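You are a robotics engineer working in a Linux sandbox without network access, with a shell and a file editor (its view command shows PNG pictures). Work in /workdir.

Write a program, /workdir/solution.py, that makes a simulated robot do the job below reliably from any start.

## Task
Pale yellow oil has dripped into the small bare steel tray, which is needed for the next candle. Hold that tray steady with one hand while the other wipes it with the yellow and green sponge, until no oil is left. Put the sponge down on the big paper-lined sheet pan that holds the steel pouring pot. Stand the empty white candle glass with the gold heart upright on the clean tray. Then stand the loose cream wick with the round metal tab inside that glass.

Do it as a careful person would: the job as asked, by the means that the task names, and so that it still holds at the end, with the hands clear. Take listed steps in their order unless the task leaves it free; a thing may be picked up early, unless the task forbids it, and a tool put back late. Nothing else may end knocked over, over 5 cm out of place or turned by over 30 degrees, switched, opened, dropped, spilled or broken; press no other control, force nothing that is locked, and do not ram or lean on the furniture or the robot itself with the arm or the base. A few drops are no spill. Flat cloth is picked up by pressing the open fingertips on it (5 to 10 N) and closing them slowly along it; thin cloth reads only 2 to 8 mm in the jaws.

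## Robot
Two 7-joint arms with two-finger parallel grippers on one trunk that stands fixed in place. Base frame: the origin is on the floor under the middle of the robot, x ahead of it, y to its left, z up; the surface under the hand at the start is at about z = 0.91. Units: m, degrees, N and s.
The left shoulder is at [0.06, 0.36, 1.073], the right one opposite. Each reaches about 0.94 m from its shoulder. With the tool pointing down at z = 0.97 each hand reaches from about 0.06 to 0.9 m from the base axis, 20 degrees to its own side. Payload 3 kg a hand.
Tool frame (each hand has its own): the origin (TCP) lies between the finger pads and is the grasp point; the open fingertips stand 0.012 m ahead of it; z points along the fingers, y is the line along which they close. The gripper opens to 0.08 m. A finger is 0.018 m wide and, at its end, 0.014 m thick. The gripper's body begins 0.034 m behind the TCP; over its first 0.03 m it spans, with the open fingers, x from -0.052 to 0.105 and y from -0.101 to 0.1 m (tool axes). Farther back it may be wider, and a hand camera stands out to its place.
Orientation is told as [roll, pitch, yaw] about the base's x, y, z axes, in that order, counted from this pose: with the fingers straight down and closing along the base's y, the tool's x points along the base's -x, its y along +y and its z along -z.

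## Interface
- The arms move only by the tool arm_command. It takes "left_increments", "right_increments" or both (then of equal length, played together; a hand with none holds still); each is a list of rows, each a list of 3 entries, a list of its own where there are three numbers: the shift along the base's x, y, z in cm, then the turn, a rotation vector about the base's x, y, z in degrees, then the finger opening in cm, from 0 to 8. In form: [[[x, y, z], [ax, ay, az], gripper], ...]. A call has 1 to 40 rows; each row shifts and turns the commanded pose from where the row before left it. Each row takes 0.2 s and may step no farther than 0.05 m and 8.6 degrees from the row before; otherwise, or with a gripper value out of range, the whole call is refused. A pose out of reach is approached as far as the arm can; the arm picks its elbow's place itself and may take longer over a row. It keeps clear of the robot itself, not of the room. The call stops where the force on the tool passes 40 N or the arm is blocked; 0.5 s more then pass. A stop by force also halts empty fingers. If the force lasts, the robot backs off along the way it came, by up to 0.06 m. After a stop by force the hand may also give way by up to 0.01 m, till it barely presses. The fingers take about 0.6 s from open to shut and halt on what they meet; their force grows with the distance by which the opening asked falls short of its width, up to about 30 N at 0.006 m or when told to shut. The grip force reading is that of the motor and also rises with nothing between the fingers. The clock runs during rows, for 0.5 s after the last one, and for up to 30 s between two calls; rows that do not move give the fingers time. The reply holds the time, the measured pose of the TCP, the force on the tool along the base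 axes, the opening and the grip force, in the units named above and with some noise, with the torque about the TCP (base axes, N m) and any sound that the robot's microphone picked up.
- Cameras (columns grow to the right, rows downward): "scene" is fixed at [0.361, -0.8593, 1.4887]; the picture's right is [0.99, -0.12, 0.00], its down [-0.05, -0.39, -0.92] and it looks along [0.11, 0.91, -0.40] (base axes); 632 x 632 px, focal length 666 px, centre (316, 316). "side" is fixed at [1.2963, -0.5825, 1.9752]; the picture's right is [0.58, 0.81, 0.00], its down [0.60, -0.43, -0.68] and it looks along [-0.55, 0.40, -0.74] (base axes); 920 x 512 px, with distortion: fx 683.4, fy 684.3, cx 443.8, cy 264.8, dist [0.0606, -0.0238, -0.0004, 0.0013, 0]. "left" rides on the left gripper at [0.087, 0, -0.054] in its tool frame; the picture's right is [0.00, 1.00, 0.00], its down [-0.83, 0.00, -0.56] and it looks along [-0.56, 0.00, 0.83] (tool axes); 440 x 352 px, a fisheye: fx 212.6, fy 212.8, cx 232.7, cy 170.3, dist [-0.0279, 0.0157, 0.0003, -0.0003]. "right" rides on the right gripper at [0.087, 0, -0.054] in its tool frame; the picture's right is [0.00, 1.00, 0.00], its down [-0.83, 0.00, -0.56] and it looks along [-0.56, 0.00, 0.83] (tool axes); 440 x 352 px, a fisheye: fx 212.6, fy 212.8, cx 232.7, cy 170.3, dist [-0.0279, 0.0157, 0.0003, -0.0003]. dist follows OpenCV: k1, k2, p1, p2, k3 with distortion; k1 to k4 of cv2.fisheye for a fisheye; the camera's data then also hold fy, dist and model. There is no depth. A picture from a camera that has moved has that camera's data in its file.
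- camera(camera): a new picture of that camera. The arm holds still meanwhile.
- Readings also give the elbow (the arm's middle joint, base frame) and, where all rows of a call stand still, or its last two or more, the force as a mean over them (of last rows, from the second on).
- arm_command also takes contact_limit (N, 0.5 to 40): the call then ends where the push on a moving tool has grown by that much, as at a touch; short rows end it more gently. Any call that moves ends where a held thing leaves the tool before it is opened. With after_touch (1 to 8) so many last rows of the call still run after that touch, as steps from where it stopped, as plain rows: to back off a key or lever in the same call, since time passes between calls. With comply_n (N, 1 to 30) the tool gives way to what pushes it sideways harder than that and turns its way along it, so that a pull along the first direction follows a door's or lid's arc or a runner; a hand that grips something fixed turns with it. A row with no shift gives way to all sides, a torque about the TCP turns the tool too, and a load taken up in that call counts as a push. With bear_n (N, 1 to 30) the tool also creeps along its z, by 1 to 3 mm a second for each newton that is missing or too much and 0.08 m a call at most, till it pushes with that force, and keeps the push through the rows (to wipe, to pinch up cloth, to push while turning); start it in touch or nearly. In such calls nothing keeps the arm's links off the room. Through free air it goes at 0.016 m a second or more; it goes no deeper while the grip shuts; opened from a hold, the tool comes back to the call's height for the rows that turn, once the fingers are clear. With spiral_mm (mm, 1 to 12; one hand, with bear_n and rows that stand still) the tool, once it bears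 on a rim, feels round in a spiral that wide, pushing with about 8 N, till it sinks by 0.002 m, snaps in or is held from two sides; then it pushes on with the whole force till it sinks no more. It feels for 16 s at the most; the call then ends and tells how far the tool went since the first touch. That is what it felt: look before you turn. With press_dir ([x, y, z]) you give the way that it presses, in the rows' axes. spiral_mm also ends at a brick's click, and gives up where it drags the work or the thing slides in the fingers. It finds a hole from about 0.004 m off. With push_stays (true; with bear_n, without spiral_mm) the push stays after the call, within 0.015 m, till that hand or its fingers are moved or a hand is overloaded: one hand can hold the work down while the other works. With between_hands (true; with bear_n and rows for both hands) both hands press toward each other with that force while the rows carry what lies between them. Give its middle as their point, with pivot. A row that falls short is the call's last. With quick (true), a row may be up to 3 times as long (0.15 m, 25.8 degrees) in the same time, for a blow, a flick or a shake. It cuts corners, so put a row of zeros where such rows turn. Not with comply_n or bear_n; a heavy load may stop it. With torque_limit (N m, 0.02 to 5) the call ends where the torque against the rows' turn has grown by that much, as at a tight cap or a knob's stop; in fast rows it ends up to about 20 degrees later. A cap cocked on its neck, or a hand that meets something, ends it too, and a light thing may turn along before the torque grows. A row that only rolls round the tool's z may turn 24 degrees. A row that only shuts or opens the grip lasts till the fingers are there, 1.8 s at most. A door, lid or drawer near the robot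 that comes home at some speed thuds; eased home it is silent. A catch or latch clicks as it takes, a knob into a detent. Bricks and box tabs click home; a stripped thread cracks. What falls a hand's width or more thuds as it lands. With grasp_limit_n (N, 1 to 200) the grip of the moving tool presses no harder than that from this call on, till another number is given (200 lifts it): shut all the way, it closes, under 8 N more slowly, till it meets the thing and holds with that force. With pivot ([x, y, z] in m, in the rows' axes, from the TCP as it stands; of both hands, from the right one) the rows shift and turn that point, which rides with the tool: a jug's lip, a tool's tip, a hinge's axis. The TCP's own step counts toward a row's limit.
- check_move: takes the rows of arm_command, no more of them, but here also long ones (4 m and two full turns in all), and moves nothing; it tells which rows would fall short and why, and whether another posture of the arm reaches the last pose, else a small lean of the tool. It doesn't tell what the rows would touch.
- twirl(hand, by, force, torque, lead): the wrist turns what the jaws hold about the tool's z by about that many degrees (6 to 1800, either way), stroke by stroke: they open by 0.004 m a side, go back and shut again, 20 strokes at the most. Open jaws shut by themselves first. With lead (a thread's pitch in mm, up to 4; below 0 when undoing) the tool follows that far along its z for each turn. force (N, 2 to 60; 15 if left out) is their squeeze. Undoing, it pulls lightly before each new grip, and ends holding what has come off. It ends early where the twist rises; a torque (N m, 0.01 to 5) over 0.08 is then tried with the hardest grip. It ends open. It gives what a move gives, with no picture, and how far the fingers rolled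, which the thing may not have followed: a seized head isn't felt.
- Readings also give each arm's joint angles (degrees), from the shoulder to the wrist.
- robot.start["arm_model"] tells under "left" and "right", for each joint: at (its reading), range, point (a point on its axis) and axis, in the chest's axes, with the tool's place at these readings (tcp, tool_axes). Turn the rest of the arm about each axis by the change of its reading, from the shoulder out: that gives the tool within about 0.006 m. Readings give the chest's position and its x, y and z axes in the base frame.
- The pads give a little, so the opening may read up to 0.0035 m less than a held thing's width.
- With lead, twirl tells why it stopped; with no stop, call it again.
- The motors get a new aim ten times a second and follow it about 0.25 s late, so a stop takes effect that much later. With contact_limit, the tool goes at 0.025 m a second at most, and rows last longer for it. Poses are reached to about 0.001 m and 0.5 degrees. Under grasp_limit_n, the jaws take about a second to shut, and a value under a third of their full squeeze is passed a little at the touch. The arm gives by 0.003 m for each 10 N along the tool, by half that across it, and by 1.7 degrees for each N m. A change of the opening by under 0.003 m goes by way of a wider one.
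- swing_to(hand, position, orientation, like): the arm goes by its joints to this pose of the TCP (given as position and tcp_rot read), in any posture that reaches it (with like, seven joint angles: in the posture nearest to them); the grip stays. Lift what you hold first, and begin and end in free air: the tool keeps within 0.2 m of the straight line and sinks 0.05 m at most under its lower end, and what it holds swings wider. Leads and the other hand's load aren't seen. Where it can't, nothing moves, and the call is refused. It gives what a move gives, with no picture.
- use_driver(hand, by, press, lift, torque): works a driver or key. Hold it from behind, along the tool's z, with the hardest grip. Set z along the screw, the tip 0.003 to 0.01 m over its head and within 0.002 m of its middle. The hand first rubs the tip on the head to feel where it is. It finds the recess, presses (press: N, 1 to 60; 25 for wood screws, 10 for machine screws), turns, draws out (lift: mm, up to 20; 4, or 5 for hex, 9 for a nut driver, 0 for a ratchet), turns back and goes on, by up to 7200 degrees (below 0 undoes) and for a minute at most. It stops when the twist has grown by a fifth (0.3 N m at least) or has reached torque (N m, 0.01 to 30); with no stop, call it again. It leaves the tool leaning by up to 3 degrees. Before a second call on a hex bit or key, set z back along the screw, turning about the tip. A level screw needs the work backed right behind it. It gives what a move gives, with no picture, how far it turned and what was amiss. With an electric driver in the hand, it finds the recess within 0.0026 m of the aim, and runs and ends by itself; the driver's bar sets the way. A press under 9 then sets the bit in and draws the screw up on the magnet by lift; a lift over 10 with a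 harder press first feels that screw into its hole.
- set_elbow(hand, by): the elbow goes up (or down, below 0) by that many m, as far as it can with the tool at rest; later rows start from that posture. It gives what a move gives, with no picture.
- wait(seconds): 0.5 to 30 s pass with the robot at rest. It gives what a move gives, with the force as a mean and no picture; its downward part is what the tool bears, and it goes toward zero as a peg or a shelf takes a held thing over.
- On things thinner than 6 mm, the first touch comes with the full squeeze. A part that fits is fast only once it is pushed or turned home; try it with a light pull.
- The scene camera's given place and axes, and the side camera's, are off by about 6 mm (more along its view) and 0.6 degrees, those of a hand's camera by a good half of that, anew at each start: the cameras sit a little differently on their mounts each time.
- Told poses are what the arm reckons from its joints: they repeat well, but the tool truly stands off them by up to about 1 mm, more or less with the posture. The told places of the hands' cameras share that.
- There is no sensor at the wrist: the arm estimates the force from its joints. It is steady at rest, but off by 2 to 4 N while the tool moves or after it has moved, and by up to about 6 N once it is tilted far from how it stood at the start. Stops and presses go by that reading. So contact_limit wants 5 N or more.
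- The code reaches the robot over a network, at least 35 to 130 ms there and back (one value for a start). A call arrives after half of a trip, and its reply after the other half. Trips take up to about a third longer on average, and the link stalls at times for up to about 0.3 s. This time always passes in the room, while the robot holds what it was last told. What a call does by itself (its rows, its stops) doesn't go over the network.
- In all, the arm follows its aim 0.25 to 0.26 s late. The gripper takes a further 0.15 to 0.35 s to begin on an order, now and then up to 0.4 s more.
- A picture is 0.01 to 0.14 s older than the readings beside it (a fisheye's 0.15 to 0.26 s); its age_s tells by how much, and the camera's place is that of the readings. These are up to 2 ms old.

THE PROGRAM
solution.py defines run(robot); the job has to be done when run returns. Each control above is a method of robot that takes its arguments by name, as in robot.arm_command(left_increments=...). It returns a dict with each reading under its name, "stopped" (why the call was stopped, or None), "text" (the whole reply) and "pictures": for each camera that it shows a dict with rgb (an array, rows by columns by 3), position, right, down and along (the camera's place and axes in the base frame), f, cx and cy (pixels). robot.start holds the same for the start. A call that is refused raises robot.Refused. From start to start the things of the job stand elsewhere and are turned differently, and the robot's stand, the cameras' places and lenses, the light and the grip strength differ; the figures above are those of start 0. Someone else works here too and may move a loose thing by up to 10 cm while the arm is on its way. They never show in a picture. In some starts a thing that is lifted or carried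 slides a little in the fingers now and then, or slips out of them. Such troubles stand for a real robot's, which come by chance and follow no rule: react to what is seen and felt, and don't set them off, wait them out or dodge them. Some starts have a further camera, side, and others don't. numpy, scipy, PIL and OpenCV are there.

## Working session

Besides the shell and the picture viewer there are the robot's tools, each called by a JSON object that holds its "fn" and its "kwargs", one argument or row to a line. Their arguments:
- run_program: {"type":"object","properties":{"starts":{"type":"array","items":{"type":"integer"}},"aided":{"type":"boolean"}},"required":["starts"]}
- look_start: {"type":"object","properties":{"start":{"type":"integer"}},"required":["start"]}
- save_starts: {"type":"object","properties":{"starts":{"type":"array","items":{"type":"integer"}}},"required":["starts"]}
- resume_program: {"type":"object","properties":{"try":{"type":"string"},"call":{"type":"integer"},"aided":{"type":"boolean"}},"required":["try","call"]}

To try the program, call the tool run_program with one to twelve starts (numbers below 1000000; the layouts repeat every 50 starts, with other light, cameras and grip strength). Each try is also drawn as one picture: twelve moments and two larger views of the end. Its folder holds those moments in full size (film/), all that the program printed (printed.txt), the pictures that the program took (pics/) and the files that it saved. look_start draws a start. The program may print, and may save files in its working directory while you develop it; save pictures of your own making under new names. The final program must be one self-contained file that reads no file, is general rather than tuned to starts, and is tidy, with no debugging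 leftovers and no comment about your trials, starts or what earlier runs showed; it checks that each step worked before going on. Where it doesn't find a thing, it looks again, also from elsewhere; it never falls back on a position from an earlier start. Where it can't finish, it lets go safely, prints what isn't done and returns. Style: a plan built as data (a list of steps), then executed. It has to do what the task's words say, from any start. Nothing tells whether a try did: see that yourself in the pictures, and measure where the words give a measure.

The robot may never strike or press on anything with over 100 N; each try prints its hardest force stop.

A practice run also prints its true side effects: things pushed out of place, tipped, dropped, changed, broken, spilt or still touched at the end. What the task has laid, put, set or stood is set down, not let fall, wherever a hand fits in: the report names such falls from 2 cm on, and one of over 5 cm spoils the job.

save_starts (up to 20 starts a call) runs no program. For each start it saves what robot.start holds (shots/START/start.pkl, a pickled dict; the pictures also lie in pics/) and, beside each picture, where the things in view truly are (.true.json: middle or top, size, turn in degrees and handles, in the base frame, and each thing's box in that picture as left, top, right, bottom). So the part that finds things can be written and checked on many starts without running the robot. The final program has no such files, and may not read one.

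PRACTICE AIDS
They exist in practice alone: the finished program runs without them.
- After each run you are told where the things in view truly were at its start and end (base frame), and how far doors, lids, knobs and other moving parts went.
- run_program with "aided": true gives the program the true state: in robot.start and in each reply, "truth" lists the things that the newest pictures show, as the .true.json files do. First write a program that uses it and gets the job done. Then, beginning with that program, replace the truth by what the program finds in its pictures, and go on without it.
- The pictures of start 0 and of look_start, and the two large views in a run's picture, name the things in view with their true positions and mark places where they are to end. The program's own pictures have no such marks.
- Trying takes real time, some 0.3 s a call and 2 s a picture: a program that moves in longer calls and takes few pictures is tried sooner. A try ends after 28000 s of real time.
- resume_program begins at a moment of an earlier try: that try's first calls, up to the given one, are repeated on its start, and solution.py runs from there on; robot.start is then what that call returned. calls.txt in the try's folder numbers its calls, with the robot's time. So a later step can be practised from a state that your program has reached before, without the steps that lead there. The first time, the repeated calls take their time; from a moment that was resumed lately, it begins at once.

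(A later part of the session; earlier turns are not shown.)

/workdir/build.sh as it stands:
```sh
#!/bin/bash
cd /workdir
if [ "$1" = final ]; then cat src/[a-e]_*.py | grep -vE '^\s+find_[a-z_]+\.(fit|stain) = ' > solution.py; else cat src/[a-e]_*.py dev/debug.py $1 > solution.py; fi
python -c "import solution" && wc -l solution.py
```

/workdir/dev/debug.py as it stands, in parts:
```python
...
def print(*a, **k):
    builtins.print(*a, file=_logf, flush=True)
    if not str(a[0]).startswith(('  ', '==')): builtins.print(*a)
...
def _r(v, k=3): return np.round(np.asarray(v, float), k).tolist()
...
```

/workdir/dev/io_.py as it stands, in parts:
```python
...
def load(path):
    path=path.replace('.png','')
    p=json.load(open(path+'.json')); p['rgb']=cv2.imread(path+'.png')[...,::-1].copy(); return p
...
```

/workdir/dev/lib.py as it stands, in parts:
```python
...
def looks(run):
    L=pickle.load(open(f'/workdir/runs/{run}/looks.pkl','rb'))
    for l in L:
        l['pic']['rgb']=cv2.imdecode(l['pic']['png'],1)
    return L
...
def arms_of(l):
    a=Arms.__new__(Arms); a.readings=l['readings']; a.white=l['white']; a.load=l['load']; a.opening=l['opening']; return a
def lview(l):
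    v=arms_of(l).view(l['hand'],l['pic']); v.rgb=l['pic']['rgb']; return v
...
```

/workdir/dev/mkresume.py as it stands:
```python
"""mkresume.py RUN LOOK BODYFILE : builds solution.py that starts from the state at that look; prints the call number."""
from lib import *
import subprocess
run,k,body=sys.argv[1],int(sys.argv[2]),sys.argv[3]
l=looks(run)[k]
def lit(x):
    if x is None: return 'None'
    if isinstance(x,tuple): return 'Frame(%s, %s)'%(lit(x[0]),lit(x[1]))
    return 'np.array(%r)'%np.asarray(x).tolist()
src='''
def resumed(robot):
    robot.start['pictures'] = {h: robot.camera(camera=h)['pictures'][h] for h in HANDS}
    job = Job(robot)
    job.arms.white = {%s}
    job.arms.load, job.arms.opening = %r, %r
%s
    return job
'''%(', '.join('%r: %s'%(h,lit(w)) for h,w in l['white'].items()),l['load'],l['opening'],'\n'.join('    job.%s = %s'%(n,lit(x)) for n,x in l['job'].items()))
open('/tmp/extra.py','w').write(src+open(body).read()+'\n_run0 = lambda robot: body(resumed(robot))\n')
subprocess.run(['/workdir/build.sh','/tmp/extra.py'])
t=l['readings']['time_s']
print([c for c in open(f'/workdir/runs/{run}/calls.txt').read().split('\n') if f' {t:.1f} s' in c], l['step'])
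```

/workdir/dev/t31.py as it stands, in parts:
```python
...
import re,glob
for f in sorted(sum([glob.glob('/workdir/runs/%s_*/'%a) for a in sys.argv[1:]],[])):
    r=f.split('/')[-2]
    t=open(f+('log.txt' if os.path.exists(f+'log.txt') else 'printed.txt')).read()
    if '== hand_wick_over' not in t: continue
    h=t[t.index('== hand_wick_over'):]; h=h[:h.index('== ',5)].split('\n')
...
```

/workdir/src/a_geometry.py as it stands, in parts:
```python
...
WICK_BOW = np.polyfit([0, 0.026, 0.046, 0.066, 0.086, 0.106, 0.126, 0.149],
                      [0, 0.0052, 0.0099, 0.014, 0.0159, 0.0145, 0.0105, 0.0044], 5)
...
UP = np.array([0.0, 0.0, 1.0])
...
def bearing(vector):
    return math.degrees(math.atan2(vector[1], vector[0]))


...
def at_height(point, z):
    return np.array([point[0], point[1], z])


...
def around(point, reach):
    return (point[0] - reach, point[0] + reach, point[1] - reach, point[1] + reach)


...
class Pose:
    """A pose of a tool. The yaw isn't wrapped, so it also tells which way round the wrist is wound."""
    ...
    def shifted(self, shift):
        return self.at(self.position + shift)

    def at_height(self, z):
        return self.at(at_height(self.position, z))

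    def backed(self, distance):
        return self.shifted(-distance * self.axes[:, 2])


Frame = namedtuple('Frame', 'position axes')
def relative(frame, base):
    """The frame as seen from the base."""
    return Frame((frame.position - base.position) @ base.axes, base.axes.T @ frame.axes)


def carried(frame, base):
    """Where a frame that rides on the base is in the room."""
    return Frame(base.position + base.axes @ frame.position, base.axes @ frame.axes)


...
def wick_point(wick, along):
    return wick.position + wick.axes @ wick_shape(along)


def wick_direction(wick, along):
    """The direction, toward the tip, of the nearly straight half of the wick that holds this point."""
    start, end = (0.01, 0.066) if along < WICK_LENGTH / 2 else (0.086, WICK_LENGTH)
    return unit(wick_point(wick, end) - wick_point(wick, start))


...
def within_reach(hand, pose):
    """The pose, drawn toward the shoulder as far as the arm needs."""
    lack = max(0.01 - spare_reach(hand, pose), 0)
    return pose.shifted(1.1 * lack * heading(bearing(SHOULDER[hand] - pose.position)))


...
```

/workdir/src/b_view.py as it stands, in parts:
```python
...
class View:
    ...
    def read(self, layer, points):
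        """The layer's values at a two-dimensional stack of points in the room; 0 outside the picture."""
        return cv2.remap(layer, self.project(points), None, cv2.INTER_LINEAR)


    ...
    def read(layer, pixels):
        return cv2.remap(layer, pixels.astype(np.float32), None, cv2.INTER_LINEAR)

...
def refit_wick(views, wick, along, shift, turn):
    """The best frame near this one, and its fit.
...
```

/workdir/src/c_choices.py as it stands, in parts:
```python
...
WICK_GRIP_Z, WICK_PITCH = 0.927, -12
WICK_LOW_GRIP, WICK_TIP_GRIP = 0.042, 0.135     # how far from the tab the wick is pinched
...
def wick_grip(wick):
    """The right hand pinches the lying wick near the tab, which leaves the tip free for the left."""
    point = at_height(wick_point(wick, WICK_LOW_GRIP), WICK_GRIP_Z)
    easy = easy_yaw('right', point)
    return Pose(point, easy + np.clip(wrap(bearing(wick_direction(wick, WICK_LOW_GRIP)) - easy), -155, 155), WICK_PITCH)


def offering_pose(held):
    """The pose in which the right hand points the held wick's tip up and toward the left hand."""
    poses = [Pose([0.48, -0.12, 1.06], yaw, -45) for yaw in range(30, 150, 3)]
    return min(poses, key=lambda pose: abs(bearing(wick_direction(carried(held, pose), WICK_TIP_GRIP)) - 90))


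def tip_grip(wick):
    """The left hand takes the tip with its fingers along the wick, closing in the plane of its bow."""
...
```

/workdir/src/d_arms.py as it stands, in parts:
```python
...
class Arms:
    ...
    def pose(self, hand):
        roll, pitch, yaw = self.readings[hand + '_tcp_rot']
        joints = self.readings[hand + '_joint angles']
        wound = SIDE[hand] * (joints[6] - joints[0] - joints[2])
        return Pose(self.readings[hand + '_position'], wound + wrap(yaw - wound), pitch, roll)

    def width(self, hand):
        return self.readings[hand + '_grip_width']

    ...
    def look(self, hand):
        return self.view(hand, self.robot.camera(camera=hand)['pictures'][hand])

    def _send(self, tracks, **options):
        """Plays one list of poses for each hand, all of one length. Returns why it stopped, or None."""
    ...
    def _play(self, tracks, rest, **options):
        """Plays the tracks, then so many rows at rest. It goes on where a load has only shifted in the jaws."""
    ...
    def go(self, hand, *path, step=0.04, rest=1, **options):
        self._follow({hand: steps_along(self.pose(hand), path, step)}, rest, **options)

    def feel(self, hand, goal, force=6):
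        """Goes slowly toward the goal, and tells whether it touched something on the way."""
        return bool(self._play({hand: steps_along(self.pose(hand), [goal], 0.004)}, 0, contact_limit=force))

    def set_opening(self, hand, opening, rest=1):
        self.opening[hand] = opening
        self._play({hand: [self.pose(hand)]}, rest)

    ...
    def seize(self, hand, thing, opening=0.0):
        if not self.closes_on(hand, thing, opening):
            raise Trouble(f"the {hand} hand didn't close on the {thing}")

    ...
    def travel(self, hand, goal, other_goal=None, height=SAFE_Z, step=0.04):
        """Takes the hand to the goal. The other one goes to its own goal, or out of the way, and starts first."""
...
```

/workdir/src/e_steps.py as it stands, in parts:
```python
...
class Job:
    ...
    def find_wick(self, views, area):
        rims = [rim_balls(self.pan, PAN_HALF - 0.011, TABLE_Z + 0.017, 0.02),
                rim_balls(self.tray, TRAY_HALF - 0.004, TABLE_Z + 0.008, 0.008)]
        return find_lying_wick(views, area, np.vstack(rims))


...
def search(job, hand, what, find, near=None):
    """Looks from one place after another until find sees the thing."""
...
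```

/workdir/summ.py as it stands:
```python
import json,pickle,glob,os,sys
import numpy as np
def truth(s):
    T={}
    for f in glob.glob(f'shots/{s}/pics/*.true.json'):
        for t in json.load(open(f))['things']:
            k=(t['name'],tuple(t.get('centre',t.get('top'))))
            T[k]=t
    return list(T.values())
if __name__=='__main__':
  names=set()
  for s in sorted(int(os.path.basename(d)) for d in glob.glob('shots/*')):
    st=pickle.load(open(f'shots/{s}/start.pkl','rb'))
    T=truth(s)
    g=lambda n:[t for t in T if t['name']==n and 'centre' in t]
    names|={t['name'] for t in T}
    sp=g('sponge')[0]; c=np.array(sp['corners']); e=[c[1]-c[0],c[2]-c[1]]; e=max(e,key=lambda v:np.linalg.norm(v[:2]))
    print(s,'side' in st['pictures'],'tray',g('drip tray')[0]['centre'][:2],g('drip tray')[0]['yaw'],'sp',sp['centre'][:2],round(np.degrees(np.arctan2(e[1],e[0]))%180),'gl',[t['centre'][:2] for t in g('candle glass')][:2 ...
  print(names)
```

{"fn": "resume_program", "kwargs": {
  "try": "021_start19",
  "call": 64
}}

```text
start 19: the program ran to its end; ended at 120 s after 13 calls; force stops 0; side effects: wick a1 is still touched; picture: runs/025_start19/film.png
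truly, at the start (base frame, m): sponge middle [0.437, -0.108, 0.926]; drip tray middle [0.483, 0.122, 0.915], turned 174.0 degrees; front sheet pan top [0.785, -0.074, 0.912], turned -91.0 degrees; candle glass middle [0.766, -0.009, 0.956], turned -91.0 degrees; drip tray top [0.483, 0.119, 0.912], turned 174.0 degrees; tabbed wick middle [0.799, -0.077, 0.918], turned -91.0 degrees; curled label strip middle [0.682, 0.031, 0.927], turned -91.0 degrees; candle glass middle [0.768, 0.093, 0.956], turned -91.0 degrees; kitchen scale tare button middle [0.644, 0.465, 0.929], slid to -0.0 (shut 0.0, open 0.002); label drawer middle [0.537, 0.28, 0.829], slid to 0.0 (shut 0.0, open 0.3)
truly, at the end (base frame, m): sponge middle [0.708, -0.144, 0.929]; drip tray middle [0.483, 0.122, 0.915], turned 174.0 degrees; front sheet pan top [0.785, -0.074, 0.912], turned -91.0 degrees; candle glass middle [0.484, 0.123, 0.957], turned -78.0 degrees; drip tray top [0.483, 0.119, 0.912], turned 174.0 degrees; tabbed wick middle [0.486, -0.083, 1.078], turned -17.0 degrees; curled label strip middle [0.682, 0.031, 0.928], turned -91.0 degrees; candle glass middle [0.768, 0.093, 0.956], turned -91.0 degrees; sheet pan middle [0.785, -0.074, 0.923], turned -91.0 degrees; parchment liner middle [0.793, -0.074, 0.914], its own corners [[0.64, 0.137, 0.913], [0.635, -0.281, 0.913], [0.939, -0.263, 0.932], [0.943, 0.111, 0.93]], 100% lying open; stirring stick middle [0.788, -0.193, 0.914], turned -2.0 degrees; stirring stick middle [0.79, -0.244, 0.914], turned -3.0 degrees; pouring pot middle [0.869, 0.03, 0.972], turned 89.0 degrees; beaker middle [0.884, -0.186, 0.947], turned 95.0 degrees; beaker middle [0.888, -0.243, 0.947], turned 95.0 degrees
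truly, parts that move: kitchen scale tare button slides from 0 (shut) to 2 (open) mm: -0 at the start, -0 to -0 on the way, -0 at the end; label drawer slides from 0 (shut) to 300 (open) mm: 0 at the start, 0 to 0 on the way, 0 at the end
ho (-0.003, 0.003) L 0.0037 0.2 R 0.001 34.1 dF [0.0, -0.2, -0.6] dp [-0.1, 0.0, -0.0] 
ho    R 0.001
ho (-0.003, 0.002) L 0.0027 4.8 R 0.001 33.6 dF [-0.9, 1.0, 1.2] dp [-0.0, -0.5, -0.2] 
ho    R 0.001
ho (-0.003, 0.0015) L 0.001 33.6 R 0.0 26.2 dF [-1.0, -0.6, -4.1] dp [-0.3, 0.5, -2.3] 
ho    R 0.0
END t 119.7
```

```bash
cd /workdir/dev; cat > x_ho.py <<'E'
def body(job):
    arms = job.arms
    wick = carried(job.held_wick, arms.pose('right')); grip = tip_grip(wick)
    def tell(tag):
        L = arms.readings
        print('ho', tag, L['time_s'], 'L', L['left_grip_width'], L['left_finger_force'], 'R', L['right_grip_width'], L['right_finger_force'], 'F', _r(np.array(L['left_wrist_force']) @ arms.pose('left').axes, 1), L['stopped'] or '')
    arms.load['right'] = None
    for ask in (0.003, 0.002, 0.0021, 0.0025):
        arms.set_opening('left', ask, 3); tell(('empty', ask)); arms.set_opening('left', 0.02, 2)
    arms.set_opening('left', 0.04, 2)
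    for lim in (12, 8, 5, 3, 10):
        arms._play({'right': [arms.pose('right')]}, 3, grasp_limit_n=lim); tell(('right limit', lim))
    P = grip.shifted(-0.003 * grip.axes[:, 1])
    arms.go('left', P.backed(0.03), P, step=0.016); tell('there')
    arms.set_opening('left', 0.002, 3); tell('left 0.002')
    arms.set_opening('right', 0.03, 2); tell('right open')
    arms.go('right', arms.pose('right').backed(0.05), step=0.017); tell('right away'); arms.look('left')
    arms.opening['left'] = 0; arms._play({'left': [arms.pose('left')]}, 4, grasp_limit_n=12); tell('left shut 12'); arms.look('left')
    arms._play({'left': [arms.pose('left')]}, 4); tell('left shut 12')
E
python mkresume.py 021_start19 17 x_ho.py
```

```text
1459 solution.py
['64 103.5 s arm_command'] hand_wick_over
```

{"fn": "resume_program", "kwargs": {
  "try": "021_start19",
  "call": 64
}}

```text
start 19: the program ran to its end; ended at 134 s after 25 calls; force stops 0; side effects: none; picture: runs/026_start19/film.png
truly, at the start (base frame, m): sponge middle [0.437, -0.108, 0.926]; drip tray middle [0.483, 0.122, 0.915], turned 174.0 degrees; front sheet pan top [0.785, -0.074, 0.912], turned -91.0 degrees; candle glass middle [0.766, -0.009, 0.956], turned -91.0 degrees; drip tray top [0.483, 0.119, 0.912], turned 174.0 degrees; tabbed wick middle [0.799, -0.077, 0.918], turned -91.0 degrees; curled label strip middle [0.682, 0.031, 0.927], turned -91.0 degrees; candle glass middle [0.768, 0.093, 0.956], turned -91.0 degrees; kitchen scale tare button middle [0.644, 0.465, 0.929], slid to -0.0 (shut 0.0, open 0.002); label drawer middle [0.537, 0.28, 0.829], slid to 0.0 (shut 0.0, open 0.3)
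truly, at the end (base frame, m): sponge middle [0.708, -0.144, 0.929]; drip tray middle [0.483, 0.122, 0.915], turned 174.0 degrees; front sheet pan top [0.785, -0.074, 0.912], turned -91.0 degrees; candle glass middle [0.484, 0.123, 0.957], turned -78.0 degrees; drip tray top [0.483, 0.119, 0.912], turned 174.0 degrees; tabbed wick middle [0.543, -0.021, 0.915], turned -44.0 degrees; curled label strip middle [0.682, 0.031, 0.928], turned -91.0 degrees; candle glass middle [0.768, 0.093, 0.956], turned -91.0 degrees; sheet pan middle [0.785, -0.074, 0.923], turned -91.0 degrees; parchment liner middle [0.793, -0.074, 0.914], its own corners [[0.64, 0.137, 0.913], [0.635, -0.281, 0.913], [0.939, -0.263, 0.932], [0.943, 0.111, 0.93]], 100% lying open; stirring stick middle [0.788, -0.193, 0.914], turned -2.0 degrees; stirring stick middle [0.79, -0.244, 0.914], turned -3.0 degrees; pouring pot middle [0.869, 0.03, 0.972], turned 89.0 degrees; beaker middle [0.884, -0.186, 0.947], turned 95.0 degrees
truly, parts that move: kitchen scale tare button slides from 0 (shut) to 2 (open) mm: -0 at the start, -0 to -0 on the way, -0 at the end; label drawer slides from 0 (shut) to 300 (open) mm: 0 at the start, 0 to 0 on the way, 0 at the end
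ho ('empty', 0.003) 105.3 L 0.0035 0.1 R 0.001 34.3 F [1.2, 2.7, 0.4] 
ho ('empty', 0.002) 108.3 L 0.0013 0.1 R 0.001 34.2 F [0.5, 2.4, -0.5] 
ho ('empty', 0.0021) 111.3 L 0.0025 0.1 R 0.001 33.8 F [0.7, 1.9, -0.6] 
ho ('empty', 0.0025) 114.2 L 0.003 0.0 R 0.001 34.0 F [0.6, 1.7, -0.9] 
ho ('right limit', 12) 118.2 L 0.04 0.0 R 0.0015 13.6 F [0.2, 1.6, -1.2] 
ho ('right limit', 8) 119.4 L 0.04 0.0 R 0.0015 7.0 F [0.1, 1.9, -0.5] 
ho ('right limit', 5) 120.6 L 0.04 0.0 R 0.0015 7.4 F [0.1, 1.8, -0.8] 
ho ('right limit', 3) 121.8 L 0.04 0.0 R 0.0018 4.8 F [0.5, 1.7, -0.6] 
ho ('right limit', 10) 123.0 L 0.04 0.1 R 0.0015 8.8 F [0.6, 1.3, -0.6] 
ho there 125.0 L 0.04 0.1 R 0.0015 9.8 F [0.8, 2.2, 0.1] 
ho left 0.002 128.0 L 0.0027 0.1 R 0.0 26.7 F [0.9, 1.5, 1.0] 
ho right open 129.6 L 0.0027 0.2 R 0.03 0.0 F [1.2, 1.5, 1.3] 
ho right away 131.0 L 0.0027 0.0 R 0.03 0.0 F [-0.5, 1.7, -0.3] 
ho left shut 12 132.6 L 0.0 26.8 R 0.03 0.0 F [0.6, 0.8, 0.6] 
ho left shut 12 134.2 L 0.0 26.6 R 0.03 0.2 F [0.5, 1.4, 0.6] 
END t 134.2
```

```bash
cd /workdir/dev; cat ../runs/026_start19/calls.txt | tail -16;  grep -v "^ho" ../runs/026_start19/log.txt | tail -12 | cut -c1-250; ls ../runs/025_start19/pics ../runs/025_start19/film; python - <<'E'
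from lib import *
ims=[]
for run,k in (('025_start19',-1),('021_start19',16),('021_start19',17)):
    L=looks(run)
    ims.append(cv2.resize(L[k]['pic']['rgb'][0:260,90:370,::-1],None,fx=2.2,fy=2.2,interpolation=cv2.INTER_CUBIC))
cv2.imwrite('/tmp/m.png',np.hstack(ims))
E
```

```text
74 115.6 s arm_command
75 117.0 s arm_command
76 118.2 s arm_command
77 119.4 s arm_command
78 120.6 s arm_command
79 121.8 s arm_command
80 123.0 s arm_command
81 125.0 s arm_command
82 126.6 s arm_command
83 128.0 s arm_command
84 129.6 s arm_command
85 131.0 s arm_command
86 131.1 s camera
87 132.6 s arm_command
88 132.7 s camera
89 134.2 s arm_command
    118.2 r n0 [0.4799, -0.1201, 1.0604] [63.0, -45.0, -0.0] e0.0 F [0.1, -1.1, 4.9] w 0.0015 13.6 q [29, -19, 0, 150, 69, 24, -92] ['grasp_limit_n']  
    119.4 r n0 [0.4799, -0.1201, 1.0604] [63.0, -45.0, -0.0] e0.0 F [0.0, -1.1, 4.7] w 0.0015 7.0 q [29, -19, 0, 150, 69, 24, -92] ['grasp_limit_n']  
    120.6 r n0 [0.4799, -0.1201, 1.0604] [63.0, -45.0, -0.0] e0.0 F [-0.1, -1.1, 4.7] w 0.0015 7.4 q [29, -19, 0, 150, 69, 24, -92] ['grasp_limit_n']  
    121.8 r n0 [0.4799, -0.1201, 1.0604] [63.0, -45.0, -0.0] e0.0 F [-0.3, -1.0, 4.6] w 0.0018 4.8 q [29, -19, 0, 150, 69, 24, -92] ['grasp_limit_n']  
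    123.0 r n0 [0.4799, -0.1201, 1.0604] [63.0, -45.0, -0.0] e0.0 F [-0.1, -0.9, 4.6] w 0.0015 8.8 q [29, -19, 0, 150, 69, 24, -92] ['grasp_limit_n']  
    125.0 l n6 [0.497, -0.0356, 1.097] [-119.0, -60.0, 24.0] e0.6 F [2.3, 0.0, -0.3] w 0.04 0.1 q [45, -2, -13, 128, 82, 49, -130]   
    128.0 l n0 [0.497, -0.0352, 1.0974] [-119.0, -60.0, 25.0] e0.6 F [1.7, -0.7, -0.9] w 0.0027 0.1 q [45, -2, -13, 129, 82, 49, -130]   
    129.6 r n0 [0.4796, -0.1199, 1.0602] [63.0, -45.0, 0.0] e0.0 F [-0.5, -0.4, 3.9] w 0.03 0.0 q [29, -19, 0, 150, 69, 24, -92]   
    131.0 r n3 [0.4629, -0.1516, 1.0948] [63.0, -45.0, 0.0] e0.9 F [1.9, 0.2, 3.8] w 0.03 0.0 q [24, -29, 0, 154, 59, 30, -84]   
    132.6 l n0 [0.497, -0.0352, 1.0974] [-118.0, -60.0, 24.0] e0.1 F [0.9, -0.4, -0.6] w 0.0 26.8 q [45, -2, -13, 128, 82, 50, -129] ['grasp_limit_n']  
    134.2 l n0 [0.497, -0.0352, 1.0974] [-118.0, -60.0, 24.0] e0.0 F [1.5, -0.5, -0.4] w 0.0 26.6 q [45, -2, -13, 128, 82, 50, -129]   
END t 134.2
../runs/025_start19/film:
00_102s.png
01_102s.png
02_109s.png
03_109s.png
04_109s.png
05_109s.png
06_115s.png
07_115s.png
08_115s.png
09_115s.png
10_120s.png
11_120s.png

../runs/025_start19/pics:
083_left.json
083_left.png
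084_right.json
084_right.png
097_left.json
097_left.png
```

View /tmp/m.png

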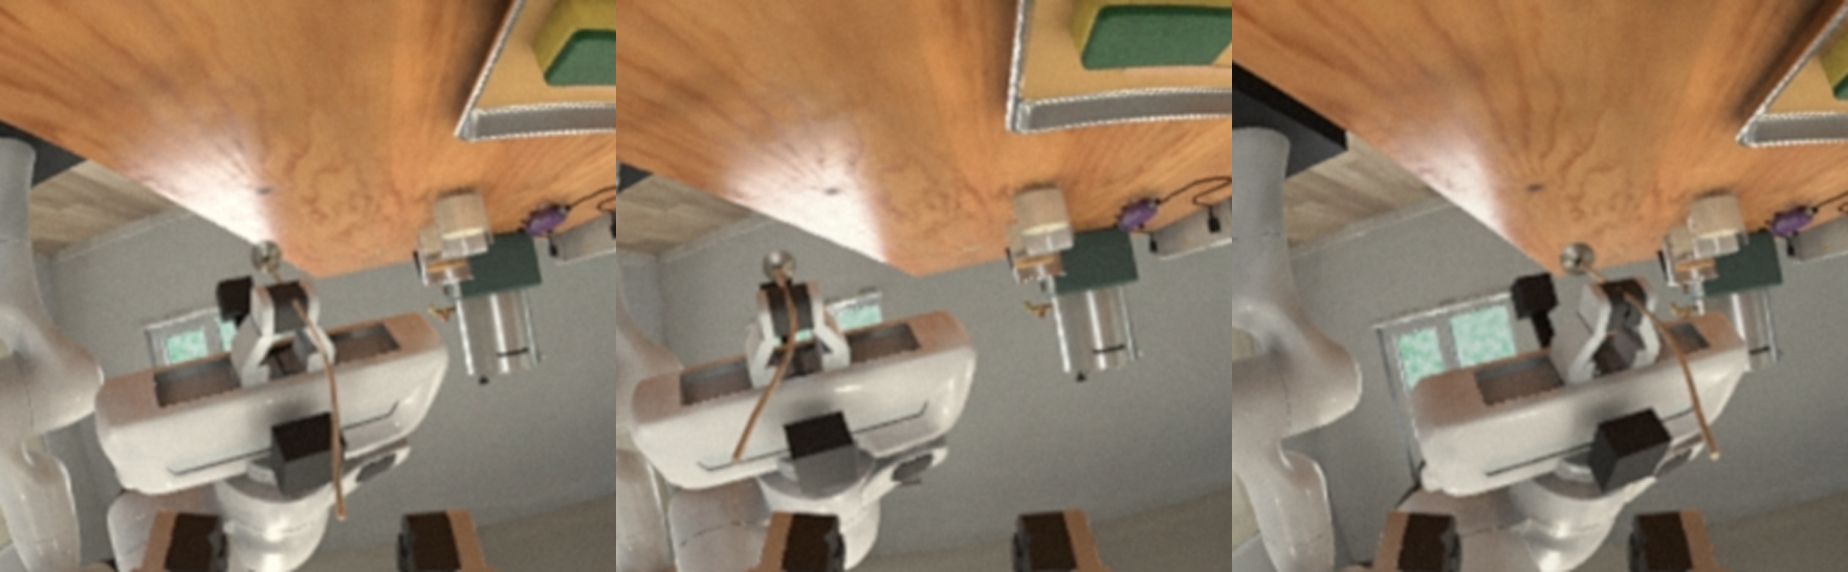

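```bash
cd /workdir/dev; cat > t32.py <<'E'
from lib import *
import re,glob
for f in sorted(sum([glob.glob('/workdir/runs/%s_*/'%a) for a in sys.argv[1:]],[])):
    r=f.split('/')[-2]
    t=open(f+('log.txt' if os.path.exists(f+'log.txt') else 'printed.txt')).read()
    if '== hand_wick_over' not in t: continue
    g=lambda l:re.search(r'([\d.]+) ([lr]) n\d+ (\[.*?\]) (\[.*?\]) e\S+ F (\[.*?\]) w (\S+) (\S+)',l).groups()
    a=[l for l in t[:t.index('== hand_wick_over')].split('\n') if ' r n' in l]
    h=t[t.index('== hand_wick_over'):]; h=h[:h.index('== ',5)].split('\n')
    R=[l for l in h if ' r n' in l]; k=[i for i,l in enumerate(h) if ' l n0' in l][0]
    print(r,'z',eval(g(a[-2])[2])[2],'pick',g(a[-2])[5:],'offer',g(R[0])[5:],'dt %.1f'%(float(g(h[k])[0])-float(g(h[k-1])[0])),'L',g(h[k])[5:])
E
python t32.py 015 020 021
```

```text
015_start4 z 0.9282 pick ('0.0015', '21.3') offer ('0.0014', '21.1') dt 1.3 L ('0.0013', '21.2')
015_start5 z 0.9296 pick ('0.0014', '25.0') offer ('0.0014', '25.1') dt 1.4 L ('0.0017', '25.2')
015_start6 z 0.929 pick ('0.0009', '38.8') offer ('0.0009', '39.1') dt 1.6 L ('0.0015', '39.0')
015_start8 z 0.9284 pick ('0.001', '35.3') offer ('0.001', '34.5') dt 1.6 L ('0.001', '35.6')
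015_start9 z 0.9287 pick ('0.0014', '21.9') offer ('0.0014', '21.9') dt 1.3 L ('0.0017', '21.6')
020_start1 z 0.9283 pick ('0.0016', '20.8') offer ('0.0016', '21.1') dt 2.8 L ('0.0016', '20.9')
020_start10 z 0.9284 pick ('0.0011', '33.0') offer ('0.0011', '33.1') dt 3.1 L ('0.0019', '32.8')
020_start11 z 0.9281 pick ('0.0011', '43.9') offer ('0.0011', '43.7') dt 1.4 L ('0.0016', '43.9')
020_start12 z 0.9302 pick ('0.0014', '28.0') offer ('0.0014', '27.9') dt 1.4 L ('0.0014', '27.2')
020_start13 z 0.9281 pick ('0.0014', '29.0') offer ('0.0014', '28.7') dt 1.6 L ('0.0018', '28.9')
020_start14 z 0.9289 pick ('0.0012', '40.8') offer ('0.0012', '41.6') dt 1.3 L ('0.0017', '40.9')
020_start15 z 0.929 pick ('0.0013', '44.4') offer ('0.0013', '44.6') dt 1.4 L ('0.0016', '45.3')
020_start16 z 0.928 pick ('0.0013', '27.2') offer ('0.0013', '26.3') dt 1.6 L ('0.002', '27.1')
021_start17 z 0.9284 pick ('0.0013', '30.2') offer ('0.0013', '29.8') dt 1.6 L ('0.0018', '29.9')
021_start18 z 0.9284 pick ('0.0013', '24.4') offer ('0.0013', '24.0') dt 1.4 L ('0.002', '23.7')
021_start19 z 0.9286 pick ('0.001', '33.8') offer ('0.001', '33.6') dt 1.4 L ('0.0013', '34.2')
021_start21 z 0.9284 pick ('0.0011', '40.4') offer ('0.0011', '40.5') dt 1.5 L ('0.0016', '40.3')
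021_start22 z 0.9288 pick ('0.0014', '19.9') offer ('0.0014', '19.6') dt 1.4 L ('0.0011', '19.7')
021_start23 z 0.9278 pick ('0.0012', '24.4') offer ('0.0012', '23.4') dt 1.5 L ('0.0012', '24.0')
021_start25 z 0.9294 pick ('0.0011', '37.0') offer ('0.0011', '36.6') dt 2.6 L ('0.0018', '36.9')
021_start26 z 0.9283 pick ('0.0013', '25.3') offer ('0.0013', '25.0') dt 1.6 L ('0.0013', '24.9')
021_start27 z 0.9285 pick ('0.0015', '21.1') offer ('0.0015', '20.9') dt 1.4 L ('0.0019', '21.4')
021_start28 z 0.9274 pick ('0.0015', '25.3') offer ('0.0015', '25.8') dt 2.6 L ('0.0019', '26.4')
```

```bash
cd /workdir/dev; cat > t33.py <<'E'
from lib import *
import re,glob
def frames(ref):
    tabs=re.findall(r'tab(\[.*?\]) z(\[.*?\]) x(\[.*?\])',ref)
    return [Frame(np.array(eval(p)),np.c_[eval(x),np.cross(eval(z),eval(x)),eval(z)]) for p,z,x in tabs]
for f in sorted(sum([glob.glob('/workdir/runs/%s_*/'%a) for a in sys.argv[1:]],[])):
    r=f.split('/')[-2]
    L=looks(r)
    H=[l for l in L if l['step']=='hand_wick_over'][:2]; S=[l for l in L if l['step']=='stand_wick_in_glass']
    if not S: continue
    w=carried(Frame(*H[0]['job']['held_wick']),arms_of(H[0]).pose('right'))
    s,fit=refit_wick([lview(l) for l in H],w,WICK_LOW_GRIP,[0.003,0.003,0.004],[7,2,6])
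    rv=Rotation.from_matrix(w.axes.T@s.axes).as_rotvec(degrees=True)
    out=[r,'offer rot',np.round(rv,1),'at grip',np.round(1000*(wick_point(s,0.042)-wick_point(w,0.042))@w.axes,1),'at tip',np.round(1000*(wick_point(s,0.135)-wick_point(w,0.135))@w.axes,1)]
    h0=Frame(*S[0]['job']['held_wick'])
    for l in S[:2]:
        P=arms_of(l).pose('left'); w=carried(h0,P)
        s,fit=refit_wick([lview(l)],w,WICK_TIP_GRIP,[0.003,0.003,0.003],[5,5,5])
        out+=['| hang',np.round(Rotation.from_matrix(w.axes.T@s.axes).as_rotvec(degrees=True),1),np.round(1000*(wick_point(s,0.135)-wick_point(w,0.135))@w.axes,1)]
    print(*out)
E
python t33.py 020 021; python -c "
from lib import *
a=np.arange(0,0.15,0.01); print(np.round(np.degrees(np.arctan(np.polyval(np.polyder(WICK_BOW),a))),1))"
```

```text
020_start1 offer rot [ 0.6 -0.4 -0.4] at grip [-2.4 -0.1 -6.6] at tip [-3.  -1.  -6.7] | hang [ 2.1 -0.4 -2.9] [-1.7 -2.8  1. ] | hang [-0.1 -0.2 -9.9] [-0.6 -2.1 -2.8]
020_start10 offer rot [-0.3 -1.3  4.8] at grip [ 0.6 -1.1 -4.9] at tip [-1.6 -0.8 -5. ] | hang [ 3.6  0.4 -1.1] [ 0.1 -0.8 -2.8] | hang [ 4.6  0.6 -2.2] [ 0.9 -2.2 -3.8]
020_start11 offer rot [-0.  -1.   3.8] at grip [-1.   0.1 -1.7] at tip [-2.6  0.1 -1.7] | hang [-0.3  0.3  1.8] [ 0.3  0.1 -1.5] | hang [-0.7  0.7  1.7] [ 0.7  0.5 -3.8]
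020_start12 offer rot [-0.2 -1.5  3.1] at grip [-2.8  5.3 -1.2] at tip [-5.2  5.5 -1.3] | hang [ 1.2 -0.2  2.3] [-0.2 -1.9 -0.6] | hang [ 1.4 -0.5  2.5] [-0.6 -2.9 -0.8]
020_start13 offer rot [-0.6 -1.1  1.9] at grip [-4.9  1.3 -5. ] at tip [-6.6  2.2 -5. ] | hang [ 0.4  0.  -1.3] [-2.8 -1.3 -0.9] | hang [ 0.1  0.  -0.3] [-3.1 -0.9 -2.1]
020_start14 offer rot [ 0.3 -1.6  0.1] at grip [-3.2 -0.7 -2. ] at tip [-5.7 -1.2 -2.1] | hang [-0.5 -0.2 -0.1] [-1.4 -0.7 -2.3] | hang [-0.8 -0.3  4.7] [-1.8  0.7 -1.6]
020_start15 offer rot [-0.8 -1.6  1.3] at grip [-0.3  2.8 -4.3] at tip [-2.9  4.  -4.3] | hang [-0.4 -0.   1.7] [-0.6 -1.1  0.3] | hang [-0.   0.6  1.8] [-0.3 -1.8  0.8]
020_start16 offer rot [-0.1 -1.6  1.2] at grip [-4.5  1.7 -1.4] at tip [-7.1  1.8 -1.5] | hang [ 0.1 -0.6  0.1] [-2.6 -0.9 -1.3] | hang [ 0.2 -0.5  2.2] [-2.2 -0.7 -1. ]
021_start17 offer rot [-0.4 -1.4  5.6] at grip [ 0.  -4.2 -5.3] at tip [-2.3 -3.8 -5.4] | hang [ 0.1 -0.5 -3.1] [-1.8 -1.5  0.9] | hang [-0.8 -0.4 -4.1] [-1.2 -1.1 -2.5]
021_start18 offer rot [-1.  -1.7  2. ] at grip [-2.1 -1.2 -1.2] at tip [-4.9  0.3 -1.2] | hang [ 2.7 -0.6 -4.8] [-4.6 -0.9 -0.9] | hang [3.  3.  3.1] [-2.6  2.3 -5.7]
021_start19 offer rot [-0.3 -1.   3.1] at grip [-1.8  1.7 -1.5] at tip [-3.4  2.1 -1.6] | hang [-11.6   7.5  -0.3] [ 0.2 -1.5  1.6] | hang [ 5.  -0.6 -2.2] [-1.9  1.7 -0.1]
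021_start21 offer rot [-0.7 -1.4  4.3] at grip [-0.6  3.2 -1.3] at tip [-3.   4.2 -1.4] | hang [-3.8 -0.3  4.8] [ 0.   0.1 -3.3] | hang [-4.3  0.4  5.2] [ 0.   1.4 -4.4]
021_start22 offer rot [ 0.3 -1.8 -1.2] at grip [ 1.5 -0.1 -9.4] at tip [-1.5 -0.5 -9.5] | hang [-2.1 -0.3 -4.7] [-0.3 -1.8 -4.4] | hang [-0.2 -0.9  3.7] [-1.3 -3.1 -0.2]
021_start23 offer rot [-0.1 -1.8  3.5] at grip [ 1.2 -1.3 -7.4] at tip [-1.8 -1.2 -7.5] | hang [-0.3 -0.5 -1.6] [ 2.3  0.  -3.3] | hang [ 0.5 -0.8 -2.5] [ 2.  -1.7 -2.4]
021_start25 offer rot [ 0.1 -0.9  2.5] at grip [-1.7 -1.  -0.7] at tip [-3.2 -1.2 -0.7] | hang [ 3.5  1.  -0.7] [-0.2  0.5 -1.7] | hang [4.7 0.2 1.3] [-1.4 -1.8 -1.1]
021_start26 offer rot [-0.2 -1.6  6.6] at grip [ 4.6 -1.2 -5. ] at tip [ 2.1 -1.1 -5.1] | hang [-1.5 -0.9  2.3] [-0.9  0.7  1.5] | hang [-0.6 -0.6  0.3] [-0.  -1.6  0.1]
021_start27 offer rot [-0.5 -1.1  8.3] at grip [ 5.5 -0.1  1.3] at tip [3.8 0.6 1.2] | hang [-1.9 -0.8  5.5] [ 5.  -1.5  0.7] | hang [-2.6 -0.8 -0.9] [ 5.4 -1.   0.2]
021_start28 offer rot [-1.9 -0.5  1.7] at grip [-3.1 -1.4 -2.4] at tip [-4.   1.6 -2.5] | hang [ 4.7 -0.9  1. ] [-6.1 -2.   0.4] | hang [3.8 0.4 1.7] [-4.5  0.6 -2.9]
[  8.6  10.8  12.5  13.5  13.6  12.6  10.6   7.6   3.7  -0.7  -5.4  -9.7
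 -13.1 -15.1 -15.1]
```

```bash
cd /workdir/dev; cat > x_ho.py <<'E'
def body(job):
    arms = job.arms
    wick = carried(job.held_wick, arms.pose('right')); grip = tip_grip(wick)
    def tell(tag):
        L = arms.readings
        print('ho', tag, L['time_s'], 'L', L['left_grip_width'], L['left_finger_force'], 'R', L['right_grip_width'], L['right_finger_force'], 'dF', _r((np.array(L['left_wrist_force']) - F0) @ arms.pose('left').axes, 1), 'dp', _r(1000 * (arms.pose('left').position - P.position) @ P.axes, 1), L['stopped'] or '')
    arms.load['right'] = None
    arms.go('left', grip.backed(0.03), step=0.016)
    for off in (-2, -2, -2, -1, -3, 0, -4, 1, -5, 3, -7):
        P = grip.shifted(0.001 * off * grip.axes[:, 1])
        arms.go('left', P, step=0.016); arms.set_opening('left', 0.007, 2); P = arms.pose('left'); F0 = np.array(arms.readings['left_wrist_force'])
        arms.opening['left'] = 0; arms._send({'left': [arms.pose('left')] * 6}, grasp_limit_n=6); tell(off)
        if arms.width('right') < 0.0003: break
        arms.set_opening('left', 0.014, 2)
    arms.look('right')
E
python mkresume.py 021_start19 17 x_ho.py
```

```text
1455 solution.py
['64 103.5 s arm_command'] hand_wick_over
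```

{"fn": "resume_program", "kwargs": {
  "try": "021_start19",
  "call": 64
}}

```text
start 19: the program ran to its end; ended at 110 s after 7 calls; force stops 0; side effects: wick a1 is still touched; wick a1 does not stay where it was left; picture: runs/027_start19/film.png
truly, at the start (base frame, m): sponge middle [0.437, -0.108, 0.926]; drip tray middle [0.483, 0.122, 0.915], turned 174.0 degrees; front sheet pan top [0.785, -0.074, 0.912], turned -91.0 degrees; candle glass middle [0.766, -0.009, 0.956], turned -91.0 degrees; drip tray top [0.483, 0.119, 0.912], turned 174.0 degrees; tabbed wick middle [0.799, -0.077, 0.918], turned -91.0 degrees; curled label strip middle [0.682, 0.031, 0.927], turned -91.0 degrees; candle glass middle [0.768, 0.093, 0.956], turned -91.0 degrees; kitchen scale tare button middle [0.644, 0.465, 0.929], slid to -0.0 (shut 0.0, open 0.002); label drawer middle [0.537, 0.28, 0.829], slid to 0.0 (shut 0.0, open 0.3)
truly, at the end (base frame, m): sponge middle [0.708, -0.144, 0.929]; drip tray middle [0.483, 0.122, 0.915], turned 174.0 degrees; front sheet pan top [0.785, -0.074, 0.912], turned -91.0 degrees; candle glass middle [0.484, 0.123, 0.957], turned -78.0 degrees; drip tray top [0.483, 0.119, 0.912], turned 174.0 degrees; tabbed wick middle [0.486, -0.083, 1.07], turned -19.0 degrees; curled label strip middle [0.682, 0.031, 0.928], turned -91.0 degrees; candle glass middle [0.768, 0.093, 0.956], turned -91.0 degrees; sheet pan middle [0.785, -0.074, 0.923], turned -91.0 degrees; stirring stick middle [0.788, -0.193, 0.914], turned -2.0 degrees; parchment liner middle [0.793, -0.074, 0.914], its own corners [[0.64, 0.137, 0.913], [0.635, -0.281, 0.913], [0.939, -0.263, 0.932], [0.943, 0.111, 0.93]], 100%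 lying open; stirring stick middle [0.79, -0.244, 0.914], turned -3.0 degrees; pouring pot middle [0.869, 0.03, 0.972], turned 89.0 degrees; beaker middle [0.884, -0.186, 0.947], turned 95.0 degrees; beaker middle [0.888, -0.243, 0.947], turned 95.0 degrees
truly, parts that move: kitchen scale tare button slides from 0 (shut) to 2 (open) mm: -0 at the start, -0 to -0 on the way, -0 at the end; label drawer slides from 0 (shut) to 300 (open) mm: 0 at the start, 0 to 0 on the way, 0 at the end
ho -2 109.8 L 0.0005 30.6 R 0.0 26.8 dF [-1.0, 0.0, -4.1] dp [-0.5, 0.5, -2.6] 
END t 109.8
```

```bash
cd /workdir/dev; python - <<'E'
from lib import *
for r in ('020_start14','020_start15','021_start22','021_start25'):
    L=looks(r); print(r,[i for i,l in enumerate(L) if l['step']=='hand_wick_over'])
E
cat > x_ho.py <<'E'
def body(job):
    arms = job.arms
    wick = carried(job.held_wick, arms.pose('right')); grip = tip_grip(wick)
    def tell(tag):
        L = arms.readings
        print('ho', tag, L['time_s'], 'L', L['left_grip_width'], L['left_finger_force'], 'R', L['right_grip_width'], L['right_finger_force'], 'dF', _r((np.array(L['left_wrist_force']) - F0) @ arms.pose('left').axes, 1), 'dp', _r(1000 * (arms.pose('left').position - P.position) @ P.axes, 1), (L['stopped'] or '')[:30])
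    arms.load['right'] = None
    arms.go('left', grip.backed(0.03), step=0.016)
    for off, z in ((-2.5, 4), (-2.5, 4), (-2.5, 0), (-2.5, 8), (-1, 4), (-4, 4), (0.5, 4), (-5.5, 4), (2, 4), (-7, 4)):
        P = grip.shifted(0.001 * grip.axes @ [0, off, z])
        arms.go('left', P, step=0.016); P = arms.pose('left'); F0 = np.array(arms.readings['left_wrist_force'])
        arms.opening['left'] = 0; arms._send({'left': [arms.pose('left')] * 3}); tell((off, z))
        if arms.width('right') < 0.0002: break
        arms.set_opening('left', 0.03, 2); print('ho   R', arms.width('right'))
    arms.look('right')
E
python mkresume.py 020_start14 17 x_ho.py
```

```text
020_start14 [16, 17]
020_start15 [16, 17]
021_start22 [16, 17]
021_start25 [16, 17]
1455 solution.py
['64 98.8 s arm_command', '65 98.8 s camera'] hand_wick_over
```

{"fn": "resume_program", "kwargs": {
  "try": "020_start14",
  "call": 64
}}

```text
start 14: the program ran to its end; ended at 110 s after 10 calls; force stops 0; side effects: none; picture: runs/028_start14/film.png
truly, at the start (base frame, m): sponge middle [0.434, -0.251, 0.926]; drip tray middle [0.47, 0.08, 0.915], turned -90.0 degrees; front sheet pan top [0.785, -0.124, 0.912], turned -91.0 degrees; candle glass middle [0.766, -0.059, 0.956], turned -91.0 degrees; drip tray top [0.473, 0.08, 0.912], turned -90.0 degrees; tabbed wick middle [0.799, -0.127, 0.918], turned -91.0 degrees; kitchen scale tare button middle [0.644, 0.415, 0.929], slid to -0.0 (shut 0.0, open 0.002); candle glass middle [0.768, 0.043, 0.956], turned -91.0 degrees; curled label strip middle [0.682, -0.019, 0.927], turned -91.0 degrees; kitchen scale middle [0.73, 0.47, 0.919], turned -90.0 degrees
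truly, at the end (base frame, m): sponge middle [0.696, -0.193, 0.929]; drip tray middle [0.47, 0.08, 0.915], turned -90.0 degrees; front sheet pan top [0.785, -0.124, 0.912], turned -91.0 degrees; candle glass middle [0.47, 0.079, 0.957], turned -77.0 degrees; drip tray top [0.473, 0.08, 0.912], turned -90.0 degrees; tabbed wick middle [0.508, -0.076, 0.915], turned -48.0 degrees; curled label strip middle [0.682, -0.019, 0.928], turned -91.0 degrees; candle glass middle [0.768, 0.043, 0.956], turned -91.0 degrees; sheet pan middle [0.785, -0.124, 0.923], turned -91.0 degrees; parchment liner middle [0.794, -0.124, 0.914], its own corners [[0.641, 0.087, 0.913], [0.635, -0.331, 0.913], [0.939, -0.313, 0.932], [0.943, 0.061, 0.931]], 100% lying open; stirring stick middle [0.788, -0.243, 0.914], turned -2.0 degrees; stirring stick middle [0.79, -0.294, 0.914], turned -3.0 degrees; pouring pot middle [0.869, -0.02, 0.972], turned 89.0 degrees; beaker middle [0.884, -0.236, 0.947], turned 95.0 degrees
truly, parts that move: kitchen scale tare button slides from 0 (shut) to 2 (open) mm: -0 at the start, -0 to -0 on the way, -0 at the end
ho (-2.5, 4) 104.0 L 0.0012 40.9 R 0.0003 40.7 dF [2.4, -0.8, 0.8] dp [-0.1, 0.1, -0.8] 
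ho   R 0.0
ho (-2.5, 4) 109.5 L 0.0 31.3 R 0.0 31.4 dF [0.4, -0.2, -0.2] dp [-0.0, -0.1, 0.0] 
END t 109.5
```

```bash
cd /workdir/dev; cat > x_pad.py <<'E'
def body(job):
    arms = job.arms
    arms.opening['right'] = 0.02
    wick = job.find_wick([arms.look('right')], around(job.wick.position, 0.2))
    for along, pitch in ((0.022, 3), (0.042, -12)):
        point = wick_point(wick, along)
        grip = Pose(at_height(point, WICK_GRIP_Z), bearing(wick_direction(wick, 0.042)), pitch)
        arms.go('right', grip.shifted(0.016 * UP), step=0.03)
        arms.feel('right', grip.shifted(-0.008 * UP), 5)
        floor = arms.pose('right').position[2]
        for up in (6, 5, 4, 3, 2, 1, 0, -0.7):
            arms.go('right', grip.at_height(floor + 0.001 * up))
            arms.set_opening('right', 0, 2); L = arms.readings
            print('pad', along, pitch, 'floor', floor, 'z', L['right_position'][2], 'depth %.1f' % (1000 * (L['right_position'][2] - point[2])), L['right_grip_width'], L['right_finger_force'])
            arms.set_opening('right', 0.012, 2)
        arms.go('right', grip.shifted(0.016 * UP), step=0.03); arms.set_opening('right', 0.02, 1)
E
python - <<'E'
from lib import *
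print([(i,l['step']) for i,l in enumerate(looks('021_start22'))][13:18])
E
python mkresume.py 021_start22 15 x_pad.py
```

```text
[(13, 'check_glass_on_tray'), (14, 'check_glass_on_tray'), (15, 'take_wick'), (16, 'hand_wick_over'), (17, 'hand_wick_over')]
1456 solution.py
['54 82.2 s arm_command'] take_wick
```

{"fn": "resume_program", "kwargs": {
  "try": "021_start22",
  "call": 54
}}

```text
start 22: the program ran to its end; ended at 163 s after 59 calls; force stops 0; side effects: none; picture: runs/029_start22/film.png
truly, at the start (base frame, m): sponge middle [0.344, -0.037, 0.926]; drip tray middle [0.42, 0.18, 0.915], turned -90.0 degrees; front sheet pan top [0.735, -0.024, 0.912], turned -91.0 degrees; candle glass middle [0.716, 0.041, 0.956], turned -91.0 degrees; drip tray top [0.423, 0.18, 0.912], turned -90.0 degrees; tabbed wick middle [0.749, -0.027, 0.918], turned -91.0 degrees; kitchen scale tare button middle [0.594, 0.515, 0.929], slid to -0.0 (shut 0.0, open 0.002); curled label strip middle [0.632, 0.081, 0.927], turned -91.0 degrees; candle glass middle [0.718, 0.143, 0.956], turned -91.0 degrees; stirring stick middle [0.738, -0.143, 0.914], turned -2.0 degrees; stirring stick middle [0.74, -0.194, 0.914], turned -3.0 degrees; sheet pan middle [0.735, -0.024, 0.923], turned -91.0 degrees; parchment liner middle [0.743, -0.024, 0.914], its own corners [[0.59, 0.187, 0.913], [0.585, -0.231, 0.913], [0.889, -0.213, 0.932], [0.893, 0.161, 0.93]], 100% lying open; beaker middle [0.834, -0.136, 0.947], turned 95.0 degrees; beaker middle [0.838, -0.193, 0.947], turned 95.0 degrees; kitchen scale middle [0.68, 0.57, 0.919], turned -90.0 degrees
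truly, at the end (base frame, m): sponge middle [0.65, -0.09, 0.929]; drip tray middle [0.42, 0.18, 0.915], turned -90.0 degrees; front sheet pan top [0.735, -0.024, 0.912], turned -91.0 degrees; candle glass middle [0.423, 0.182, 0.957], turned -78.0 degrees; drip tray top [0.423, 0.18, 0.912], turned -90.0 degrees; tabbed wick middle [0.75, -0.025, 0.918], turned -90.0 degrees; sheet pan middle [0.735, -0.024, 0.923], turned -91.0 degrees; parchment liner middle [0.744, -0.024, 0.914], its own corners [[0.59, 0.186, 0.913], [0.586, -0.232, 0.913], [0.889, -0.212, 0.932], [0.893, 0.162, 0.93]], 100% lying open; stirring stick middle [0.741, -0.142, 0.914], turned -1.0 degrees; curled label strip middle [0.632, 0.082, 0.927], turned -91.0 degrees; beaker middle [0.834, -0.136, 0.947], turned 95.0 degrees; pouring pot middle [0.819, 0.081, 0.972], turned 89.0 degrees; candle glass middle [0.718, 0.143, 0.956], turned -91.0 degrees; stirring stick middle [0.748, -0.206, 0.914], turned 4.0 degrees; beaker middle [0.839, -0.193, 0.947], turned 95.0 degrees; beaker middle [1.021, -0.185, 0.947], turned -138.0 degrees
truly, parts that move: kitchen scale tare button slides from 0 (shut) to 2 (open) mm: -0 at the start, -0 to -0 on the way, -0 at the end
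pad 0.022 3 floor 0.9264 z 0.9326 depth 12.2 0.0013 19.9
pad 0.022 3 floor 0.9264 z 0.9315 depth 11.1 0.0013 20.4
pad 0.022 3 floor 0.9264 z 0.9298 depth 9.4 0.0013 19.8
pad 0.022 3 floor 0.9264 z 0.9298 depth 9.4 0.0013 20.5
pad 0.022 3 floor 0.9264 z 0.9286 depth 8.2 0.0013 20.1
pad 0.022 3 floor 0.9264 z 0.9265 depth 6.1 0.0015 19.6
pad 0.022 3 floor 0.9264 z 0.9267 depth 6.3 0.0015 19.3
pad 0.022 3 floor 0.9264 z 0.9262 depth 5.8 0.0021 2.3
pad 0.042 -12 floor 0.9274 z 0.9336 depth 14.3 0.0 14.9
pad 0.042 -12 floor 0.9274 z 0.9329 depth 13.6 0.0 16.1
pad 0.042 -12 floor 0.9274 z 0.9323 depth 13.0 0.0 15.9
pad 0.042 -12 floor 0.9274 z 0.9304 depth 11.1 0.0013 20.7
pad 0.042 -12 floor 0.9274 z 0.9293 depth 10.0 0.0013 19.9
pad 0.042 -12 floor 0.9274 z 0.9285 depth 9.2 0.0013 19.9
pad 0.042 -12 floor 0.9274 z 0.9274 depth 8.1 0.0014 20.3
pad 0.042 -12 floor 0.9274 z 0.9275 depth 8.2 0.0014 20.0
END t 163.0
```

```bash
cd /workdir/dev; cat > x_ho2.py <<'E'
WICK_LOW_GRIP, WICK_PITCH, LIFT = 0.028, -4, 0.0002
def body(job):
    arms = job.arms
    arms.opening['right'] = 0.024
    job.wick = job.find_wick([arms.look('right')], around(job.wick.position, 0.2))
    grip = wick_grip(job.wick)
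    arms.go('right', grip.shifted(0.016 * UP), step=0.03, rest=0)
    arms.feel('right', grip.shifted(-0.008 * UP), 5)
    floor = arms.pose('right').position[2]
    arms.go('right', grip.at_height(floor + LIFT), rest=0)
    arms.seize('right', 'wick'); print('pick', arms.pose('right').position, arms.width('right'))
    job.held_wick = relative(job.wick, arms.pose('right').at_height(arms.pose('right').position[2]))
    arms.go('right', within_reach('right', grip.shifted(0.05 * UP)), step=0.017, rest=0)
    offer = offering_pose(job.held_wick)
    ready = tip_grip(carried(job.held_wick, offer)).backed(0.05)
    arms.opening['left'] = 0.04
    arms.travel('right', offer, ready.backed(0.05).shifted(0.03 * UP), height=1.04, step=0.03)
    arms.go('left', ready); arms.look('left'); arms.look('right')
    wick = carried(job.held_wick, arms.pose('right')); grip = tip_grip(wick)
    def tell(tag):
        L = arms.readings
        print('ho', tag, L['time_s'], 'L', L['left_grip_width'], L['left_finger_force'], 'R', L['right_grip_width'], L['right_finger_force'], 'dF', _r((np.array(L['left_wrist_force']) - F0) @ arms.pose('left').axes, 1), 'dp', _r(1000 * (arms.pose('left').position - P.position) @ P.axes, 1), (L['stopped'] or '')[:30])
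    arms.load['right'] = None
    for off, z in ((-2, 2), (-2, 2), (-2, 0), (-2, 6), (-1, 2), (-4, 2), (0.5, 2), (-5.5, 2), (2, 2), (-7, 2)):
        P = grip.shifted(0.001 * grip.axes @ [0, off, z])
        arms.go('left', P, step=0.016); P = arms.pose('left'); F0 = np.array(arms.readings['left_wrist_force'])
        arms.opening['left'] = 0; arms._send({'left': [arms.pose('left')] * 3}); tell((off, z)); arms.look('right')
        arms.set_opening('left', 0.03, 2); print('ho   R', arms.width('right'))
        if arms.width('right') < 0.0002: break
    arms.look('right')
E
python mkresume.py 021_start19 15 x_ho2.py; grep -h "stirring\|side eff" -c ../runs/021_start22/printed.txt
```

```text
1470 solution.py
['54 89.8 s arm_command'] take_wick
0
```

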